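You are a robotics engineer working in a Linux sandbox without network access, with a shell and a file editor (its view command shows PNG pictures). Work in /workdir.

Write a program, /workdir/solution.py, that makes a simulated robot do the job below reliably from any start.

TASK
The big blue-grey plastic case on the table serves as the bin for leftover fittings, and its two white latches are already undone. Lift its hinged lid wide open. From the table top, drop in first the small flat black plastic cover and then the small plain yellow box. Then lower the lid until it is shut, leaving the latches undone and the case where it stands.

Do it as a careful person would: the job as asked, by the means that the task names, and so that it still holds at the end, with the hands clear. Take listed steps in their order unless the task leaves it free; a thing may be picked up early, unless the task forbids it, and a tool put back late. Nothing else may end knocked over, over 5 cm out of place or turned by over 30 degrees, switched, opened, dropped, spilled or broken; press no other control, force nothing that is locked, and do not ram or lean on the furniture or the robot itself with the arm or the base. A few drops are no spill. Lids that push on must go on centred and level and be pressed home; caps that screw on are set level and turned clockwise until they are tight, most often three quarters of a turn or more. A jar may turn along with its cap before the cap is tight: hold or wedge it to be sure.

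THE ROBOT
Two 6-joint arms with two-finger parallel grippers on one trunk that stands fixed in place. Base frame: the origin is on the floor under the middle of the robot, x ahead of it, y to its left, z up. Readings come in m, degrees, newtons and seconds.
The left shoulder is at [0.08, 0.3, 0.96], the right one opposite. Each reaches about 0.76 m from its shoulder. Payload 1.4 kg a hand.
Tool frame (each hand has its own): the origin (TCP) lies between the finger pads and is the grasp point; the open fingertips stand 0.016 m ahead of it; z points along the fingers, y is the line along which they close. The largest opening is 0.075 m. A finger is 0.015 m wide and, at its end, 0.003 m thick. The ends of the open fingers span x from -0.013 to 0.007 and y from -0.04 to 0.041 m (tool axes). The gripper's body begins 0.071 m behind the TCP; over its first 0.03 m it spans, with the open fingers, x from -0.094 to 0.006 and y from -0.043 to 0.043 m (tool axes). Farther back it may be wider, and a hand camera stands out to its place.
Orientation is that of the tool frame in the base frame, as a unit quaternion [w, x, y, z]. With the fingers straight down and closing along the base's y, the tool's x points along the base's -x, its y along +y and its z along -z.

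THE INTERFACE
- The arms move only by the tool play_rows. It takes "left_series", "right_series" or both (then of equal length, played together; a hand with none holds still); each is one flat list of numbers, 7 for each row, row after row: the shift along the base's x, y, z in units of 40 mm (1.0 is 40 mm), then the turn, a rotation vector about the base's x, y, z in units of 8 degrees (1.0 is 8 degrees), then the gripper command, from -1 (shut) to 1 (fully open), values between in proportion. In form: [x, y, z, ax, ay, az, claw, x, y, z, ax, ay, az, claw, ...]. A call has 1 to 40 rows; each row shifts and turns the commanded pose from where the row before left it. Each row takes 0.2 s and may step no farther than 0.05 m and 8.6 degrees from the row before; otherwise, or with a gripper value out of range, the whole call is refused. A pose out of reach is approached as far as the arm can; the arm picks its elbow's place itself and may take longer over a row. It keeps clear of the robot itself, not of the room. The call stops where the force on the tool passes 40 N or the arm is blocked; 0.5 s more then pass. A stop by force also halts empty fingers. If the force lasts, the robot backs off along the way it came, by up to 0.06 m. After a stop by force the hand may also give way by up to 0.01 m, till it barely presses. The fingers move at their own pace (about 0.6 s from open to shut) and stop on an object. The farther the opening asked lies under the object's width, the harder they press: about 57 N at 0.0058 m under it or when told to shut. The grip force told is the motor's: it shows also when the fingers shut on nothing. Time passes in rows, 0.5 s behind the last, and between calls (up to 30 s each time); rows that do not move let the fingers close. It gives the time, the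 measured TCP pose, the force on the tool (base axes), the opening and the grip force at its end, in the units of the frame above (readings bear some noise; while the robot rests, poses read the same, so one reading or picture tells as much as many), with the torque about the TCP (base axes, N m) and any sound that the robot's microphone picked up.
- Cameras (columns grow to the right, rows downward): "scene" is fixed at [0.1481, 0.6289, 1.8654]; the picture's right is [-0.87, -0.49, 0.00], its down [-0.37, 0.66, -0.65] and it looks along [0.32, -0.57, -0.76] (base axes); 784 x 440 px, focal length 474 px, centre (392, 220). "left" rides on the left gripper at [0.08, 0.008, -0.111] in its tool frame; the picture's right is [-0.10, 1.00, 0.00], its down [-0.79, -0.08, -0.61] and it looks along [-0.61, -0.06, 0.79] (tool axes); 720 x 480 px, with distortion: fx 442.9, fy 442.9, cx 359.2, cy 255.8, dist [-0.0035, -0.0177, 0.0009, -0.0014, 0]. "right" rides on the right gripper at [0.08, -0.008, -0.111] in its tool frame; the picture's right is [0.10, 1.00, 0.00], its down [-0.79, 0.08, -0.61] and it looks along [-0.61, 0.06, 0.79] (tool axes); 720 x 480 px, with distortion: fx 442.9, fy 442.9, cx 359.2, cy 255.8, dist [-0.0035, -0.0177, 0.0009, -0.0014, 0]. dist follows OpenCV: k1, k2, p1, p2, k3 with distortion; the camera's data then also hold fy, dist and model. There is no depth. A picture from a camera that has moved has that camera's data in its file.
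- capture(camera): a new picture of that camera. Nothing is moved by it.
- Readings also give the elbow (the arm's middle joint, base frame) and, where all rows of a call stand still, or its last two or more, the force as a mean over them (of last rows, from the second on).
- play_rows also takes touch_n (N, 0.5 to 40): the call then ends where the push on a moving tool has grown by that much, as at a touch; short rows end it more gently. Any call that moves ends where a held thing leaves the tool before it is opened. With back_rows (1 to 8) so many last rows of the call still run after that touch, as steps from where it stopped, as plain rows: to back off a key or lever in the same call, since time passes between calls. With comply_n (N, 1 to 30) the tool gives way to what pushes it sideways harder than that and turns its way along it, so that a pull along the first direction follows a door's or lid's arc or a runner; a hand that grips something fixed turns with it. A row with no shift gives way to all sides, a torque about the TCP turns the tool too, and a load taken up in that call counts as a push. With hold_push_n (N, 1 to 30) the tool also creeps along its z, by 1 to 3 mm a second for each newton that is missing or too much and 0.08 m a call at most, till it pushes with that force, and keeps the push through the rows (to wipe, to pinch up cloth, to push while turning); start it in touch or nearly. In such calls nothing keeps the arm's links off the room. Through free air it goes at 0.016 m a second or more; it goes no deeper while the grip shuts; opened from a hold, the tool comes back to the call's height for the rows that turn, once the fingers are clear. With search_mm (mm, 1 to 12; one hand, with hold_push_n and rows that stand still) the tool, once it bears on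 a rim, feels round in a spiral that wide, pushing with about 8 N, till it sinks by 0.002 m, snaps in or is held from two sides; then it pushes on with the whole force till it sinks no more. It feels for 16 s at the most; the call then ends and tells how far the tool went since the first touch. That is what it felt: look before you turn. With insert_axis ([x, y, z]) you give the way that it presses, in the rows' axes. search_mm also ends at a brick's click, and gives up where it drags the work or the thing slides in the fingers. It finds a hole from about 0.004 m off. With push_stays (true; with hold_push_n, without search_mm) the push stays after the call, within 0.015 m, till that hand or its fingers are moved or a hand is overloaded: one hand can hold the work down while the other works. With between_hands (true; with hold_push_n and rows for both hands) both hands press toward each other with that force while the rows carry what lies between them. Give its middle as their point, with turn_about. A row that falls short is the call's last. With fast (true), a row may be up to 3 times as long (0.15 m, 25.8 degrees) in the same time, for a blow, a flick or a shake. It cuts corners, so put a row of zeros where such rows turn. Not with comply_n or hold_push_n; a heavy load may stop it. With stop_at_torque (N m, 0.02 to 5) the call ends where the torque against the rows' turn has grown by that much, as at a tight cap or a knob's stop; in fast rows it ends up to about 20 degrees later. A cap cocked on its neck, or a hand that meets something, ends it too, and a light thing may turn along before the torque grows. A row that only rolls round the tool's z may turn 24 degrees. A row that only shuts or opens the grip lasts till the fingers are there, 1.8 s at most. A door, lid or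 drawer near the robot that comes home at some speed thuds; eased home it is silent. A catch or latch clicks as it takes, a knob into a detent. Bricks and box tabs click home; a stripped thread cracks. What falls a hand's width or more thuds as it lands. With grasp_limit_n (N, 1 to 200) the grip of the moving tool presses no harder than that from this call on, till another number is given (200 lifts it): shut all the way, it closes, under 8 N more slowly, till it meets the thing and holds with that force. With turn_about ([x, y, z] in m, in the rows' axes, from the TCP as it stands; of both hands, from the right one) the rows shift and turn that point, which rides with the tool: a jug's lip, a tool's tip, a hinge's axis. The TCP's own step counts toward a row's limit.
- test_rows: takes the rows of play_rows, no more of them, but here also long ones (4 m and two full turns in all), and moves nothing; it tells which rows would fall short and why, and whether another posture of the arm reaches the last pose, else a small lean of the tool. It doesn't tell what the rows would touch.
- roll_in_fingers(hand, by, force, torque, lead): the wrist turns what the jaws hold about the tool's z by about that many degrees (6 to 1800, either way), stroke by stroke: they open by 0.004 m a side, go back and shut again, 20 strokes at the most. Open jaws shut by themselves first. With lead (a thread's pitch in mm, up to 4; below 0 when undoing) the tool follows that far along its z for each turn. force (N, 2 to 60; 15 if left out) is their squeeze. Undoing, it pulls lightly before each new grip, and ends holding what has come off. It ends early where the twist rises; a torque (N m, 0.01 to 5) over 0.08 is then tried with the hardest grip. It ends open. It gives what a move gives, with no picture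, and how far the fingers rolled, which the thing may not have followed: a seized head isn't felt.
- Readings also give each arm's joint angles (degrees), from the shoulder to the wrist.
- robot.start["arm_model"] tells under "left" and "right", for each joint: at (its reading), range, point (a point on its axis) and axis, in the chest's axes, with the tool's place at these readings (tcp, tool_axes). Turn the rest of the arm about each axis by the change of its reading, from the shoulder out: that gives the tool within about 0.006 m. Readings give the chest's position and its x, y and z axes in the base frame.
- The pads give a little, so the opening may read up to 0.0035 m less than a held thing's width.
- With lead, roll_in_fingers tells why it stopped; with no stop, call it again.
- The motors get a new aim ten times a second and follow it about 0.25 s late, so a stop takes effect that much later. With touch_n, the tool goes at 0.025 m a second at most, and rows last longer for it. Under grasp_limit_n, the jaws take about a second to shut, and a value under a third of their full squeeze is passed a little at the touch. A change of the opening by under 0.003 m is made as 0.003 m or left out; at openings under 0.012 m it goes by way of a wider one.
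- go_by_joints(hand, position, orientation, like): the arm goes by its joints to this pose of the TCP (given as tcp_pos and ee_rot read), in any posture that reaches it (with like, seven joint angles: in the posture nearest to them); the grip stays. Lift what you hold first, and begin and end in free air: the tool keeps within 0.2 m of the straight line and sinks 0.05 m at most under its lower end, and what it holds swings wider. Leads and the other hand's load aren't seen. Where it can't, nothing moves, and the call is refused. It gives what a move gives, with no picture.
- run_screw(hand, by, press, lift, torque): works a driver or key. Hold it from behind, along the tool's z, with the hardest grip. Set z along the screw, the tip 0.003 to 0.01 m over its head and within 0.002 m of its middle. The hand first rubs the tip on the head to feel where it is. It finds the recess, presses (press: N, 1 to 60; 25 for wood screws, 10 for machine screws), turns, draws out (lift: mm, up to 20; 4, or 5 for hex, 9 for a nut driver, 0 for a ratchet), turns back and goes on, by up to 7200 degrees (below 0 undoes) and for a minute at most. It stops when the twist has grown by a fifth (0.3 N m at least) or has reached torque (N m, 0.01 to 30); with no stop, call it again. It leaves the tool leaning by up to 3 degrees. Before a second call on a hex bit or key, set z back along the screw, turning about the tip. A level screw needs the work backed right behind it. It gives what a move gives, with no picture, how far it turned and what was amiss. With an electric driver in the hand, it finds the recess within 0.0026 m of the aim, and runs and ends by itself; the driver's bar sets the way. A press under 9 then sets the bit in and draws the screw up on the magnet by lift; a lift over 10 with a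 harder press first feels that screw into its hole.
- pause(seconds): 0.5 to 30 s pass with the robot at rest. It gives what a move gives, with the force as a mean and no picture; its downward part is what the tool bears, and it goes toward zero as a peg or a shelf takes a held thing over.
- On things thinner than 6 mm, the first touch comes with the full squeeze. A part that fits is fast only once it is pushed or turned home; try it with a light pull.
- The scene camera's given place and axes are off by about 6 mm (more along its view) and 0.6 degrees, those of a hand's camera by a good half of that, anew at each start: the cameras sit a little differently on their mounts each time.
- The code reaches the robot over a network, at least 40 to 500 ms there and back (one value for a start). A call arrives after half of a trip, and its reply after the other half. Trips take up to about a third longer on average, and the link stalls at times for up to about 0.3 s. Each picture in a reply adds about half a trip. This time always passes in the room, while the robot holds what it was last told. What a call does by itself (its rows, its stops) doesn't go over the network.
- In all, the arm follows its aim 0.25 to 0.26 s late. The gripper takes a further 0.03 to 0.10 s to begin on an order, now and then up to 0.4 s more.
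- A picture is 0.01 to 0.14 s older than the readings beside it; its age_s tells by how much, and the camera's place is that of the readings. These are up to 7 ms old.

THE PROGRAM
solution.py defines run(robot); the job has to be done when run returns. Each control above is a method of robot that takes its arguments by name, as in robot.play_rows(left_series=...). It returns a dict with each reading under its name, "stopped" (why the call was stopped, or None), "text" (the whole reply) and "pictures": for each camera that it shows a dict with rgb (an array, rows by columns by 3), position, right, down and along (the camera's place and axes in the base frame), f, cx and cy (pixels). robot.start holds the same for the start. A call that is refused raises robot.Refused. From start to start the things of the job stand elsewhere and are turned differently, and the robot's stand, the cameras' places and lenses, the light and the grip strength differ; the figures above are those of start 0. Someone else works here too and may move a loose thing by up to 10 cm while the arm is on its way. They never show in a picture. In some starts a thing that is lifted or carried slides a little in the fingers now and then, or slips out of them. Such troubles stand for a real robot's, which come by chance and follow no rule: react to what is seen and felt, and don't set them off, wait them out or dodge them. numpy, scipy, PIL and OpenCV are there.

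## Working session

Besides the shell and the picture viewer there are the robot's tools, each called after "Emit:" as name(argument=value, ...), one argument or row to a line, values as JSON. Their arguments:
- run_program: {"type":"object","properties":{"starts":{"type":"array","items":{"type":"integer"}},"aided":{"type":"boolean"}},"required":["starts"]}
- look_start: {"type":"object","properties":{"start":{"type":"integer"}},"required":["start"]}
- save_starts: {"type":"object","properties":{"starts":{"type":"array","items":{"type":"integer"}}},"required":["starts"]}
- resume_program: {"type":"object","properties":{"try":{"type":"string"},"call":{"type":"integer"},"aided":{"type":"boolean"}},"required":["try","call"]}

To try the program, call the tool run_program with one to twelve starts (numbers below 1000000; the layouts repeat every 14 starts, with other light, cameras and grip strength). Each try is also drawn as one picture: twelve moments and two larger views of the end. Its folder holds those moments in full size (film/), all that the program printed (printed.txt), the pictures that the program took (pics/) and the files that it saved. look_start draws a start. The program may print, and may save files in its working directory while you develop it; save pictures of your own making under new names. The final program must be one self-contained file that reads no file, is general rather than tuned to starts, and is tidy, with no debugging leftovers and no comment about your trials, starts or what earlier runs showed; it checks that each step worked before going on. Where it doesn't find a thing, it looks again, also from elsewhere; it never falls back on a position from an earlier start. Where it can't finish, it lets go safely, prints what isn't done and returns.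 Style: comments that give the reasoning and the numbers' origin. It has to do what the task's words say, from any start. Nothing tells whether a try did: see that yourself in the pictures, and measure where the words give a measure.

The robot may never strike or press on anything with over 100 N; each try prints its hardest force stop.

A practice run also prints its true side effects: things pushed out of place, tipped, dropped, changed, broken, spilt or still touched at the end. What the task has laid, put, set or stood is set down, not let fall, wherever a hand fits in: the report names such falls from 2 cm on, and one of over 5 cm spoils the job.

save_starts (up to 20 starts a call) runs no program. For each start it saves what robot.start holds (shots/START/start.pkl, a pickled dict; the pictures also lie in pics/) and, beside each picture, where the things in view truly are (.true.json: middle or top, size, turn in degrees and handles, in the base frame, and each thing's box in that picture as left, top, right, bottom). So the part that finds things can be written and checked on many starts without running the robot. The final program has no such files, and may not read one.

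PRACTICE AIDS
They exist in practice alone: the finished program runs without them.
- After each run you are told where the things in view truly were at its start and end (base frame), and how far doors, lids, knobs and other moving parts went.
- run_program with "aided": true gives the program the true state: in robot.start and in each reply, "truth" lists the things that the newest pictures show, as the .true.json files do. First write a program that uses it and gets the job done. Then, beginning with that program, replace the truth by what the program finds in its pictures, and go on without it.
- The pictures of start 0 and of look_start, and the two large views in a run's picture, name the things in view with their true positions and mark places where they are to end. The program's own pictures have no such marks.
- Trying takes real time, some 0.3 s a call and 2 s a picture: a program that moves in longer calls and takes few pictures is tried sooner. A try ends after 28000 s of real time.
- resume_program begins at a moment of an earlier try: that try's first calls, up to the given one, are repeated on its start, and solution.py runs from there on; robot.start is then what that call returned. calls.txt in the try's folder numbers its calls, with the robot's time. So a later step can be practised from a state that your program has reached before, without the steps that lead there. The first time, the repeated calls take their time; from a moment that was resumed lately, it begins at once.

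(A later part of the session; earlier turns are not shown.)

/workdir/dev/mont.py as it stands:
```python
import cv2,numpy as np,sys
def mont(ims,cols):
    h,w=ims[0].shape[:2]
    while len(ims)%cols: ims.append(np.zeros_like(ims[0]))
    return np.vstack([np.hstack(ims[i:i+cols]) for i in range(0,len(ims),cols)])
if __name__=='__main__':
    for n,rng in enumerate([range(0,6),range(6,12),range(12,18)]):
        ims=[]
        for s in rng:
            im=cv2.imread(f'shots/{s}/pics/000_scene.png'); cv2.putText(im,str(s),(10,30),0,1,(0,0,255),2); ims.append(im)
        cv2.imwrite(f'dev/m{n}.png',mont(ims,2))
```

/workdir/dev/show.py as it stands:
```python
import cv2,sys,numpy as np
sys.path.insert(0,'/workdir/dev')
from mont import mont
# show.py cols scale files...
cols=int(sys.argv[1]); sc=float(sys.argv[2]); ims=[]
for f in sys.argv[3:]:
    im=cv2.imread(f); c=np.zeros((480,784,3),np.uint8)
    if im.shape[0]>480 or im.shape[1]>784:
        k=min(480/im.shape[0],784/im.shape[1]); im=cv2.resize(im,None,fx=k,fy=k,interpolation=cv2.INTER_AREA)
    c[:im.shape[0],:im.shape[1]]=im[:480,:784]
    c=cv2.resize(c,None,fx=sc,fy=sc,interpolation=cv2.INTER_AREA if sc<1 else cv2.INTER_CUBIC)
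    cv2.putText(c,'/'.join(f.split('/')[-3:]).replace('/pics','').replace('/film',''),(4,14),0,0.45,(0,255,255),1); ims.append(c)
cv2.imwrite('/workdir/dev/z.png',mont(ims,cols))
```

Emit:
run_program(
  starts=[3000,3001,3002,3003,3004,3005,3006],
)

```text
start 3000: the program ran to its end; ended at 367 s after 140 calls; force stops 0; side effects: none; picture: runs/029_start3000/film.png
truly, at the start (base frame, m): hinge case lid middle [0.57, 0.109, 0.994], turned to -0.0 degrees (shut 0.0, open 100.0); stay cover middle [0.404, -0.172, 0.888], turned -165.0 degrees; hinge case middle [0.57, 0.11, 0.93], turned -30.0 degrees; bit box middle [0.41, -0.06, 0.919], turned -180.0 degrees; hinge case right latch middle [0.574, -0.103, 0.952], turned to 80.0 degrees (shut 0.0, open 80.0); hinge case left latch middle [0.384, 0.007, 0.952], turned to 80.0 degrees (shut 0.0, open 80.0); socket parts drawer middle [0.524, 0.107, 0.749], slid to 0.0 (shut 0.0, open 0.372); pipe bender lever middle [0.532, 0.542, 0.945], turned to 0.0 degrees (shut 0.0, open 100.0); last length of the pipe in the bender middle [0.58, 0.524, 0.92], turned to 0.0 degrees (shut 0.0, open 30.0); breakers drawer middle [0.524, 0.562, 0.749], slid to 0.0 (shut 0.0, open 0.372); fourth length of the pipe in the bender middle [0.58, 0.608, 0.92], turned to 0.0 degrees (shut 0.0, open 23.0); insulating tape middle [0.79, -0.11, 0.889], turned -90.0 degrees
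truly, at the end (base frame, m): hinge case lid middle [0.57, 0.11, 0.994], turned to -0.0 degrees (shut 0.0, open 100.0); stay cover middle [0.485, 0.123, 0.905], turned -111.0 degrees; hinge case middle [0.57, 0.11, 0.93], turned -30.0 degrees; bit box middle [0.577, 0.048, 0.911], turned 147.0 degrees; pipe bender lever middle [0.532, 0.542, 0.945], turned to 0.0 degrees (shut 0.0, open 100.0); last length of the pipe in the bender middle [0.58, 0.524, 0.92], turned to 0.0 degrees (shut 0.0, open 30.0); cup hinge middle [0.509, 0.252, 0.895], turned -36.0 degrees; fourth length of the pipe in the bender middle [0.58, 0.608, 0.92], turned to 0.0 degrees (shut 0.0, open 23.0); cup hinge middle [0.464, 0.174, 0.895], turned -28.0 degrees; cup hinge middle [0.419, 0.096, 0.895], turned -29.0 degrees; cup hinge middle [0.612, 0.192, 0.895], turned -24.0 degrees
truly, parts that move: hinge case lid turns from 0 (shut) to 100 (open) degrees: -0 at the start, -0 to 97.2 on the way, -0 at the end; hinge case right latch turns from 0 (shut) to 80 (open) degrees: 80 at the start, 80 to 80 on the way, 80 at the end; hinge case left latch turns from 0 (shut) to 80 (open) degrees: 80 at the start, 80 to 80 on the way, 80 at the end; socket parts drawer slides from 0 (shut) to 372 (open) mm: 0 at the start, 0 to 0 on the way, 0 at the end; pipe bender lever turns from 0 (shut) to 100 (open) degrees: 0 at the start, 0 to 0 on the way, 0 at the end; last length of the pipe in the bender turns from 0 (shut) to 30 (open) degrees: 0 at the start, 0 to 0 on the way, 0 at the end; breakers drawer slides from 0 (shut) to 372 (open) mm: 0 at the start, 0 to 0 on the way, 0 at the end; fourth length of the pipe in the bender turns from 0 (shut) to 23 (open) degrees: 0 at the start, 0 to 0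 on the way, 0 at the end
Done: the cover and the box are in the case, and its lid is shut.

start 3001: the program ran to its end; ended at 388 s after 167 calls; force stops 0; side effects: none; picture: runs/029_start3001/film.png
truly, at the start (base frame, m): hinge case lid middle [0.57, 0.109, 0.994], turned to -0.0 degrees (shut 0.0, open 100.0); stay cover middle [0.553, -0.163, 0.888], turned -30.0 degrees; hinge case middle [0.57, 0.11, 0.93], turned -30.0 degrees; bit box middle [0.41, -0.06, 0.919], turned -180.0 degrees; hinge case right latch middle [0.574, -0.103, 0.952], turned to 80.0 degrees (shut 0.0, open 80.0); hinge case left latch middle [0.384, 0.007, 0.952], turned to 80.0 degrees (shut 0.0, open 80.0); socket parts drawer middle [0.524, 0.107, 0.749], slid to 0.0 (shut 0.0, open 0.372); pipe bender lever middle [0.532, 0.542, 0.945], turned to 0.0 degrees (shut 0.0, open 100.0); last length of the pipe in the bender middle [0.58, 0.524, 0.92], turned to 0.0 degrees (shut 0.0, open 30.0); breakers drawer middle [0.524, 0.562, 0.749], slid to 0.0 (shut 0.0, open 0.372); fourth length of the pipe in the bender middle [0.58, 0.608, 0.92], turned to 0.0 degrees (shut 0.0, open 23.0); third length of the pipe in the bender middle [0.58, 0.631, 0.92], turned to 0.0 degrees (shut 0.0, open 23.0); insulating tape middle [0.79, -0.11, 0.889], turned -90.0 degrees
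truly, at the end (base frame, m): hinge case lid middle [0.57, 0.109, 0.994], turned to -0.0 degrees (shut 0.0, open 100.0); stay cover middle [0.466, 0.137, 0.9], turned -26.0 degrees; hinge case middle [0.57, 0.11, 0.93], turned -30.0 degrees; bit box middle [0.551, 0.064, 0.911], turned 147.0 degrees; pipe bender lever middle [0.532, 0.542, 0.945], turned to 0.0 degrees (shut 0.0, open 100.0); last length of the pipe in the bender middle [0.58, 0.524, 0.92], turned to 0.0 degrees (shut 0.0, open 30.0); cup hinge middle [0.509, 0.252, 0.895], turned -36.0 degrees; fourth length of the pipe in the bender middle [0.58, 0.608, 0.92], turned to 0.0 degrees (shut 0.0, open 23.0); cup hinge middle [0.464, 0.174, 0.895], turned -28.0 degrees; third length of the pipe in the bender middle [0.58, 0.631, 0.92], turned to 0.0 degrees (shut 0.0, open 23.0); second length of the pipe in the bender middle [0.58, 0.655, 0.92], turned to 0.0 degrees (shut 0.0, open 23.0); cup hinge middle [0.419, 0.096, 0.895], turned -29.0 degrees; cup hinge middle [0.612, 0.191, 0.895], turned -24.0 degrees
truly, parts that move: hinge case lid turns from 0 (shut) to 100 (open) degrees: -0 at the start, -0 to 96.4 on the way, -0 at the end; hinge case right latch turns from 0 (shut) to 80 (open) degrees: 80 at the start, 80 to 80 on the way, 80 at the end; hinge case left latch turns from 0 (shut) to 80 (open) degrees: 80 at the start, 80 to 80 on the way, 80 at the end; socket parts drawer slides from 0 (shut) to 372 (open) mm: 0 at the start, 0 to 0 on the way, 0 at the end; pipe bender lever turns from 0 (shut) to 100 (open) degrees: 0 at the start, 0 to 0 on the way, 0 at the end; last length of the pipe in the bender turns from 0 (shut) to 30 (open) degrees: 0 at the start, 0 to 0 on the way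, 0 at the end; breakers drawer slides from 0 (shut) to 372 (open) mm: 0 at the start, 0 to 0 on the way, 0 at the end; fourth length of the pipe in the bender turns from 0 (shut) to 23 (open) degrees: 0 at the start, 0 to 0 on the way, 0 at the end
Done: the cover and the box are in the case, and its lid is shut.

start 3002: the program ran to its end; ended at 363 s after 147 calls; force stops 0; side effects: none; picture: runs/029_start3002/film.png
truly, at the start (base frame, m): hinge case lid middle [0.57, 0.159, 0.994], turned to -0.0 degrees (shut 0.0, open 100.0); stay cover middle [0.488, -0.119, 0.888], turned -14.0 degrees; hinge case middle [0.57, 0.16, 0.93], turned -30.0 degrees; bit box middle [0.41, -0.01, 0.919], turned -180.0 degrees; hinge case right latch middle [0.574, -0.053, 0.952], turned to 80.0 degrees (shut 0.0, open 80.0); pipe bender lever middle [0.532, 0.592, 0.945], turned to 0.0 degrees (shut 0.0, open 100.0); hinge case left latch middle [0.384, 0.057, 0.952], turned to 80.0 degrees (shut 0.0, open 80.0); socket parts drawer middle [0.524, 0.157, 0.749], slid to 0.0 (shut 0.0, open 0.372); last length of the pipe in the bender middle [0.58, 0.574, 0.92], turned to 0.0 degrees (shut 0.0, open 30.0); breakers drawer middle [0.524, 0.612, 0.749], slid to 0.0 (shut 0.0, open 0.372); fourth length of the pipe in the bender middle [0.58, 0.658, 0.92], turned to 0.0 degrees (shut 0.0, open 23.0); small wall unit middle [0.41, -0.68, 0.725], turned -90.0 degrees; third length of the pipe in the bender middle [0.58, 0.681, 0.92], turned to 0.0 degrees (shut 0.0, open 23.0); second length of the pipe in the bender middle [0.58, 0.705, 0.92], turned to 0.0 degrees (shut 0.0, open 23.0)
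truly, at the end (base frame, m): hinge case lid middle [0.57, 0.159, 0.994], turned to -0.0 degrees (shut 0.0, open 100.0); stay cover middle [0.598, 0.143, 0.913], turned -13.0 degrees; hinge case middle [0.57, 0.16, 0.93], turned -30.0 degrees; bit box middle [0.482, 0.121, 0.916], turned 142.0 degrees; pipe bender lever middle [0.532, 0.592, 0.945], turned to 0.0 degrees (shut 0.0, open 100.0); cup hinge middle [0.509, 0.302, 0.895], turned -36.0 degrees; cup hinge middle [0.464, 0.224, 0.895], turned -28.0 degrees; last length of the pipe in the bender middle [0.58, 0.574, 0.92], turned to 0.0 degrees (shut 0.0, open 30.0); cup hinge middle [0.419, 0.146, 0.895], turned -29.0 degrees; fourth length of the pipe in the bender middle [0.58, 0.658, 0.92], turned to 0.0 degrees (shut 0.0, open 23.0); third length of the pipe in the bender middle [0.58, 0.681, 0.92], turned to 0.0 degrees (shut 0.0, open 23.0); second length of the pipe in the bender middle [0.58, 0.705, 0.92], turned to 0.0 degrees (shut 0.0, open 23.0); cup hinge middle [0.612, 0.241, 0.895], turned -24.0 degrees; hinge case left latch middle [0.384, 0.058, 0.952], turned to 80.0 degrees (shut 0.0, open 80.0); small wall unit middle [0.41, -0.68, 0.725], turned -90.0 degrees; cup hinge middle [0.568, 0.165, 0.895], turned -36.0 degrees
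truly, parts that move: hinge case lid turns from 0 (shut) to 100 (open) degrees: -0 at the start, -0 to 97.7 on the way, -0 at the end; hinge case right latch turns from 0 (shut) to 80 (open) degrees: 80 at the start, 80 to 80 on the way, 80 at the end; pipe bender lever turns from 0 (shut) to 100 (open) degrees: 0 at the start, 0 to 0 on the way, 0 at the end; hinge case left latch turns from 0 (shut) to 80 (open) degrees: 80 at the start, 80 to 80 on the way, 80 at the end; socket parts drawer slides from 0 (shut) to 372 (open) mm: 0 at the start, 0 to 0 on the way, 0 at the end; last length of the pipe in the bender turns from 0 (shut) to 30 (open) degrees: 0 at the start, 0 to 0 on the way, 0 at the end; breakers drawer slides from 0 (shut) to 372 (open) mm: 0 at the start, 0 to 0 on the way, 0 at the end; fourth length of the pipe in the bender turns from 0 (shut) to 23 (open) degrees: 0 at the start, 0 to 0 on the way, 0 at the end
Done: the cover and the box are in the case, and its lid is shut.

start 3003: the program ran to its end; ended at 427 s after 167 calls; force stops 0; side effects: none; picture: runs/029_start3003/film.png
truly, at the start (base frame, m): hinge case lid middle [0.57, 0.159, 0.994], turned to -0.0 degrees (shut 0.0, open 100.0); stay cover middle [0.503, -0.121, 0.888], turned 116.0 degrees; hinge case middle [0.57, 0.16, 0.93], turned -30.0 degrees; bit box middle [0.41, -0.01, 0.919], turned -180.0 degrees; hinge case right latch middle [0.574, -0.053, 0.952], turned to 80.0 degrees (shut 0.0, open 80.0); pipe bender lever middle [0.532, 0.592, 0.945], turned to 0.0 degrees (shut 0.0, open 100.0); hinge case left latch middle [0.384, 0.057, 0.952], turned to 80.0 degrees (shut 0.0, open 80.0); socket parts drawer middle [0.524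, 0.157, 0.749], slid to 0.0 (shut 0.0, open 0.372); last length of the pipe in the bender middle [0.58, 0.574, 0.92], turned to 0.0 degrees (shut 0.0, open 30.0); breakers drawer middle [0.524, 0.612, 0.749], slid to 0.0 (shut 0.0, open 0.372); fourth length of the pipe in the bender middle [0.58, 0.658, 0.92], turned to 0.0 degrees (shut 0.0, open 23.0); small wall unit middle [0.41, -0.68, 0.725], turned -90.0 degrees; third length of the pipe in the bender middle [0.58, 0.681, 0.92], turned to 0.0 degrees (shut 0.0, open 23.0)
truly, at the end (base frame, m): hinge case lid middle [0.57, 0.16, 0.994], turned to -0.0 degrees (shut 0.0, open 100.0); stay cover middle [0.531, 0.195, 0.905], turned -88.0 degrees; hinge case middle [0.57, 0.16, 0.93], turned -30.0 degrees; bit box middle [0.592, 0.094, 0.906], turned -51.0 degrees; pipe bender lever middle [0.532, 0.592, 0.945], turned to 0.0 degrees (shut 0.0, open 100.0); cup hinge middle [0.509, 0.302, 0.895], turned -36.0 degrees; cup hinge middle [0.464, 0.224, 0.895], turned -29.0 degrees; last length of the pipe in the bender middle [0.58, 0.574, 0.92], turned to 0.0 degrees (shut 0.0, open 30.0); cup hinge middle [0.419, 0.146, 0.895], turned -29.0 degrees; fourth length of the pipe in the bender middle [0.58, 0.658, 0.92], turned to 0.0 degrees (shut 0.0, open 23.0); third length of the pipe in the bender middle [0.58, 0.681, 0.92], turned to 0.0 degrees (shut 0.0, open 23.0); cup hinge middle [0.612, 0.242, 0.895], turned -24.0 degrees; hinge case left latch middle [0.384, 0.058, 0.952], turned to 80.0 degrees (shut 0.0, open 80.0); cup hinge middle [0.568, 0.166, 0.895], turned -34.0 degrees; small wall unit middle [0.41, -0.68, 0.725], turned -90.0 degrees
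truly, parts that move: hinge case lid turns from 0 (shut) to 100 (open) degrees: -0 at the start, -0 to 96.8 on the way, -0 at the end; hinge case right latch turns from 0 (shut) to 80 (open) degrees: 80 at the start, 80 to 80 on the way, 80 at the end; pipe bender lever turns from 0 (shut) to 100 (open) degrees: 0 at the start, 0 to 0 on the way, 0 at the end; hinge case left latch turns from 0 (shut) to 80 (open) degrees: 80 at the start, 80 to 80 on the way, 80 at the end; socket parts drawer slides from 0 (shut) to 372 (open) mm: 0 at the start, 0 to 0 on the way, 0 at the end; last length of the pipe in the bender turns from 0 (shut) to 30 (open) degrees: 0 at the start, 0 to 0 on the way, 0 at the end; breakers drawer slides from 0 (shut) to 372 (open) mm: 0 at the start, 0 to 0 on the way, 0 at the end; fourth length of the pipe in the bender turns from 0 (shut) to 23 (open) degrees: 0 at the start, 0 to 0 on the way, 0 at the end
Done: the cover and the box are in the case, and its lid is shut.

start 3004: the program ran to its end; ended at 376 s after 142 calls; force stops 0; side effects: none; picture: runs/029_start3004/film.png
truly, at the start (base frame, m): hinge case lid middle [0.57, 0.159, 0.994], turned to -0.0 degrees (shut 0.0, open 100.0); stay cover middle [0.453, -0.125, 0.888], turned 15.0 degrees; hinge case middle [0.57, 0.16, 0.93], turned -30.0 degrees; bit box middle [0.41, -0.01, 0.919], turned -180.0 degrees; hinge case right latch middle [0.574, -0.053, 0.952], turned to 80.0 degrees (shut 0.0, open 80.0); pipe bender lever middle [0.532, 0.592, 0.945], turned to 0.0 degrees (shut 0.0, open 100.0); hinge case left latch middle [0.384, 0.057, 0.952], turned to 80.0 degrees (shut 0.0, open 80.0); socket parts drawer middle [0.524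, 0.157, 0.749], slid to 0.0 (shut 0.0, open 0.372); last length of the pipe in the bender middle [0.58, 0.574, 0.92], turned to 0.0 degrees (shut 0.0, open 30.0); breakers drawer middle [0.524, 0.612, 0.749], slid to 0.0 (shut 0.0, open 0.372); fourth length of the pipe in the bender middle [0.58, 0.658, 0.92], turned to 0.0 degrees (shut 0.0, open 23.0); small wall unit middle [0.41, -0.68, 0.725], turned -90.0 degrees; third length of the pipe in the bender middle [0.58, 0.681, 0.92], turned to 0.0 degrees (shut 0.0, open 23.0); pipe bender roller middle [0.556, 0.71, 0.92], turned to 0.0 degrees (shut 0.0, open 360.0)
truly, at the end (base frame, m): hinge case lid middle [0.57, 0.159, 0.994], turned to -0.0 degrees (shut 0.0, open 100.0); stay cover middle [0.587, 0.101, 0.898], turned -39.0 degrees; hinge case middle [0.57, 0.16, 0.93], turned -30.0 degrees; bit box middle [0.476, 0.172, 0.91], turned 158.0 degrees; pipe bender lever middle [0.532, 0.592, 0.945], turned to 0.0 degrees (shut 0.0, open 100.0); cup hinge middle [0.509, 0.302, 0.895], turned -36.0 degrees; cup hinge middle [0.467, 0.227, 0.895], turned -22.0 degrees; last length of the pipe in the bender middle [0.58, 0.574, 0.92], turned to 0.0 degrees (shut 0.0, open 30.0); cup hinge middle [0.419, 0.146, 0.895], turned -29.0 degrees; fourth length of the pipe in the bender middle [0.58, 0.658, 0.92], turned to 0.0 degrees (shut 0.0, open 23.0); third length of the pipe in the bender middle [0.58, 0.681, 0.92], turned to 0.0 degrees (shut 0.0, open 23.0); pipe bender roller middle [0.556, 0.71, 0.92], turned to 0.0 degrees (shut 0.0, open 360.0); cup hinge middle [0.612, 0.241, 0.895], turned -24.0 degrees; hinge case left latch middle [0.384, 0.058, 0.952], turned to 80.0 degrees (shut 0.0, open 80.0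); cup hinge middle [0.568, 0.165, 0.895], turned -35.0 degrees; small wall unit middle [0.41, -0.68, 0.725], turned -90.0 degrees
truly, parts that move: hinge case lid turns from 0 (shut) to 100 (open) degrees: -0 at the start, -0 to 96.7 on the way, -0 at the end; hinge case right latch turns from 0 (shut) to 80 (open) degrees: 80 at the start, 80 to 80 on the way, 80 at the end; pipe bender lever turns from 0 (shut) to 100 (open) degrees: 0 at the start, 0 to 0 on the way, 0 at the end; hinge case left latch turns from 0 (shut) to 80 (open) degrees: 80 at the start, 80 to 80 on the way, 80 at the end; socket parts drawer slides from 0 (shut) to 372 (open) mm: 0 at the start, 0 to 0 on the way, 0 at the end; last length of the pipe in the bender turns from 0 (shut) to 30 (open) degrees: 0 at the start, 0 to 0 on the way, 0 at the end; breakers drawer slides from 0 (shut) to 372 (open) mm: 0 at the start, 0 to 0 on the way, 0 at the end; fourth length of the pipe in the bender turns from 0 (shut) to 23 (open) degrees: 0 at the start, 0 to 0 on the way, 0 at the end
Done: the cover and the box are in the case, and its lid is shut.

start 3005: the program ran to its end; ended at 453 s after 171 calls; force stops 0; side effects: none; picture: runs/029_start3005/film.png
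truly, at the start (base frame, m): hinge case lid middle [0.57, 0.159, 0.994], turned to -0.0 degrees (shut 0.0, open 100.0); stay cover middle [0.496, -0.117, 0.888], turned -162.0 degrees; hinge case middle [0.57, 0.16, 0.93], turned -30.0 degrees; bit box middle [0.41, -0.01, 0.919], turned -180.0 degrees; hinge case right latch middle [0.574, -0.053, 0.952], turned to 80.0 degrees (shut 0.0, open 80.0); pipe bender lever middle [0.532, 0.592, 0.945], turned to 0.0 degrees (shut 0.0, open 100.0); hinge case left latch middle [0.384, 0.057, 0.952], turned to 80.0 degrees (shut 0.0, open 80.0); socket parts drawer middle [0.524, 0.157, 0.749], slid to 0.0 (shut 0.0, open 0.372); last length of the pipe in the bender middle [0.58, 0.574, 0.92], turned to 0.0 degrees (shut 0.0, open 30.0); breakers drawer middle [0.524, 0.612, 0.749], slid to 0.0 (shut 0.0, open 0.372); fourth length of the pipe in the bender middle [0.58, 0.658, 0.92], turned to 0.0 degrees (shut 0.0, open 23.0); small wall unit middle [0.41, -0.68, 0.725], turned -90.0 degrees; third length of the pipe in the bender middle [0.58, 0.681, 0.92], turned to 0.0 degrees (shut 0.0, open 23.0); second length of the pipe in the bender middle [0.58, 0.705, 0.92], turned to 0.0 degrees (shut 0.0, open 23.0)
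truly, at the end (base frame, m): hinge case lid middle [0.57, 0.159, 0.994], turned to -0.0 degrees (shut 0.0, open 100.0); stay cover middle [0.652, 0.132, 0.897], turned 160.0 degrees; hinge case middle [0.57, 0.16, 0.93], turned -30.0 degrees; bit box middle [0.537, 0.128, 0.92], turned -44.0 degrees; pipe bender lever middle [0.532, 0.592, 0.945], turned to 0.0 degrees (shut 0.0, open 100.0); cup hinge middle [0.509, 0.302, 0.895], turned -36.0 degrees; cup hinge middle [0.464, 0.224, 0.895], turned -28.0 degrees; last length of the pipe in the bender middle [0.58, 0.574, 0.92], turned to 0.0 degrees (shut 0.0, open 30.0); cup hinge middle [0.419, 0.146, 0.895], turned -29.0 degrees; fourth length of the pipe in the bender middle [0.58, 0.658, 0.92], turned to 0.0 degrees (shut 0.0, open 23.0); third length of the pipe in the bender middle [0.58, 0.681, 0.92], turned to 0.0 degrees (shut 0.0, open 23.0); cup hinge middle [0.612, 0.241, 0.895], turned -24.0 degrees; second length of the pipe in the bender middle [0.58, 0.705, 0.92], turned to 0.0 degrees (shut 0.0, open 23.0); hinge case left latch middle [0.384, 0.058, 0.952], turned to 80.0 degrees (shut 0.0, open 80.0); cup hinge middle [0.568, 0.165, 0.895], turned -35.0 degrees; breakers drawer middle [0.524, 0.612, 0.749], slid to 0.0 (shut 0.0, open 0.372)
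truly, parts that move: hinge case lid turns from 0 (shut) to 100 (open) degrees: -0 at the start, -0 to 97.7 on the way, -0 at the end; hinge case right latch turns from 0 (shut) to 80 (open) degrees: 80 at the start, 80 to 80 on the way, 80 at the end; pipe bender lever turns from 0 (shut) to 100 (open) degrees: 0 at the start, 0 to 0 on the way, 0 at the end; hinge case left latch turns from 0 (shut) to 80 (open) degrees: 80 at the start, 80 to 80 on the way, 80 at the end; socket parts drawer slides from 0 (shut) to 372 (open) mm: 0 at the start, 0 to 0 on the way, 0 at the end; last length of the pipe in the bender turns from 0 (shut) to 30 (open) degrees: 0 at the start, 0 to 0 on the way, 0 at the end; breakers drawer slides from 0 (shut) to 372 (open) mm: 0 at the start, 0 to 0 on the way, 0 at the end; fourth length of the pipe in the bender turns from 0 (shut) to 23 (open) degrees: 0 at the start, 0 to 0 on the way, 0 at the end
The yellow box slipped out of the fingers.
Done: the cover and the box are in the case, and its lid is shut.

start 3006: the program ran to its end; ended at 342 s after 144 calls; force stops 0; side effects: none; picture: runs/029_start3006/film.png
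truly, at the start (base frame, m): hinge case lid middle [0.57, 0.209, 0.994], turned to -0.0 degrees (shut 0.0, open 100.0); stay cover middle [0.481, -0.072, 0.888], turned 144.0 degrees; hinge case middle [0.57, 0.21, 0.93], turned -30.0 degrees; bit box middle [0.41, 0.04, 0.919], turned -180.0 degrees; hinge case left latch middle [0.384, 0.107, 0.952], turned to 80.0 degrees (shut 0.0, open 80.0); socket parts drawer middle [0.524, 0.207, 0.749], slid to 0.0 (shut 0.0, open 0.372); hinge case right latch middle [0.574, -0.003, 0.952], turned to 80.0 degrees (shut 0.0, open 80.0); pipe bender lever middle [0.532, 0.642, 0.945], turned to 0.0 degrees (shut 0.0, open 100.0); small wall unit middle [0.41, -0.63, 0.725], turned -90.0 degrees; last length of the pipe in the bender middle [0.58, 0.624, 0.92], turned to 0.0 degrees (shut 0.0, open 30.0); breakers drawer middle [0.524, 0.662, 0.749], slid to 0.0 (shut 0.0, open 0.372); fourth length of the pipe in the bender middle [0.58, 0.708, 0.92], turned to 0.0 degrees (shut 0.0, open 23.0)
truly, at the end (base frame, m): hinge case lid middle [0.57, 0.21, 0.994], turned to -0.0 degrees (shut 0.0, open 100.0); stay cover middle [0.562, 0.176, 0.901], turned 155.0 degrees; hinge case middle [0.57, 0.21, 0.93], turned -30.0 degrees; bit box middle [0.622, 0.247, 0.9], turned -117.0 degrees; cup hinge middle [0.509, 0.352, 0.895], turned -36.0 degrees; cup hinge middle [0.464, 0.274, 0.895], turned -28.0 degrees; pipe bender lever middle [0.532, 0.642, 0.945], turned to 0.0 degrees (shut 0.0, open 100.0); cup hinge middle [0.419, 0.196, 0.895], turned -29.0 degrees; last length of the pipe in the bender middle [0.58, 0.624, 0.92], turned to 0.0 degrees (shut 0.0, open 30.0); hinge case left latch middle [0.384, 0.108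, 0.952], turned to 80.0 degrees (shut 0.0, open 80.0); cup hinge middle [0.613, 0.297, 0.895], turned -20.0 degrees; cup hinge middle [0.568, 0.215, 0.895], turned -35.0 degrees; small wall unit middle [0.41, -0.63, 0.725], turned -90.0 degrees; fourth length of the pipe in the bender middle [0.58, 0.708, 0.92], turned to 0.0 degrees (shut 0.0, open 23.0); cup hinge middle [0.522, 0.135, 0.895], turned -32.0 degrees; third length of the pipe in the bender middle [0.58, 0.731, 0.92], turned to 0.0 degrees (shut 0.0, open 23.0)
truly, parts that move: hinge case lid turns from 0 (shut) to 100 (open) degrees: -0 at the start, -0 to 98.3 on the way, -0 at the end; hinge case left latch turns from 0 (shut) to 80 (open) degrees: 80 at the start, 80 to 80 on the way, 80 at the end; socket parts drawer slides from 0 (shut) to 372 (open) mm: 0 at the start, 0 to 0 on the way, 0 at the end; hinge case right latch turns from 0 (shut) to 80 (open) degrees: 80 at the start, 80 to 80 on the way, 80 at the end; pipe bender lever turns from 0 (shut) to 100 (open) degrees: 0 at the start, 0 to 0 on the way, 0 at the end; last length of the pipe in the bender turns from 0 (shut) to 30 (open) degrees: 0 at the start, 0 to 0 on the way, 0 at the end; breakers drawer slides from 0 (shut) to 372 (open) mm: 0 at the start, 0 to 0 on the way, 0 at the end; fourth length of the pipe in the bender turns from 0 (shut) to 23 (open) degrees: 0 at the start, 0 to 0 on the way, 0 at the end
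Done: the cover and the box are in the case, and its lid is shut.
```

```bash
cd /workdir; md5sum solution.py; ls runs/029_start3005/pics/*.png | xargs -n1 basename | tr '\n' ' '; python3 dev/show.py 4 0.5 $(ls runs/029_start3005/pics/*.png | tail -n 20 | head -n 12)
```

```text
3d0b7d107474db698f2bb14a1d50e2b8  solution.py
000_left.png 000_right.png 000_scene.png 008_scene.png 012_right.png 016_left.png 020_left.png 025_right.png 029_right.png 039_left.png 058_scene.png 062_right.png 068_left.png 073_right.png 077_right.png 083_left.png 107_right.png 112_left.png 118_right.png 135_right.png 140_left.png 146_right.png 168_right.png 173_left.png 184_right.png 187_right.png 204_scene.png 207_right.png 
```

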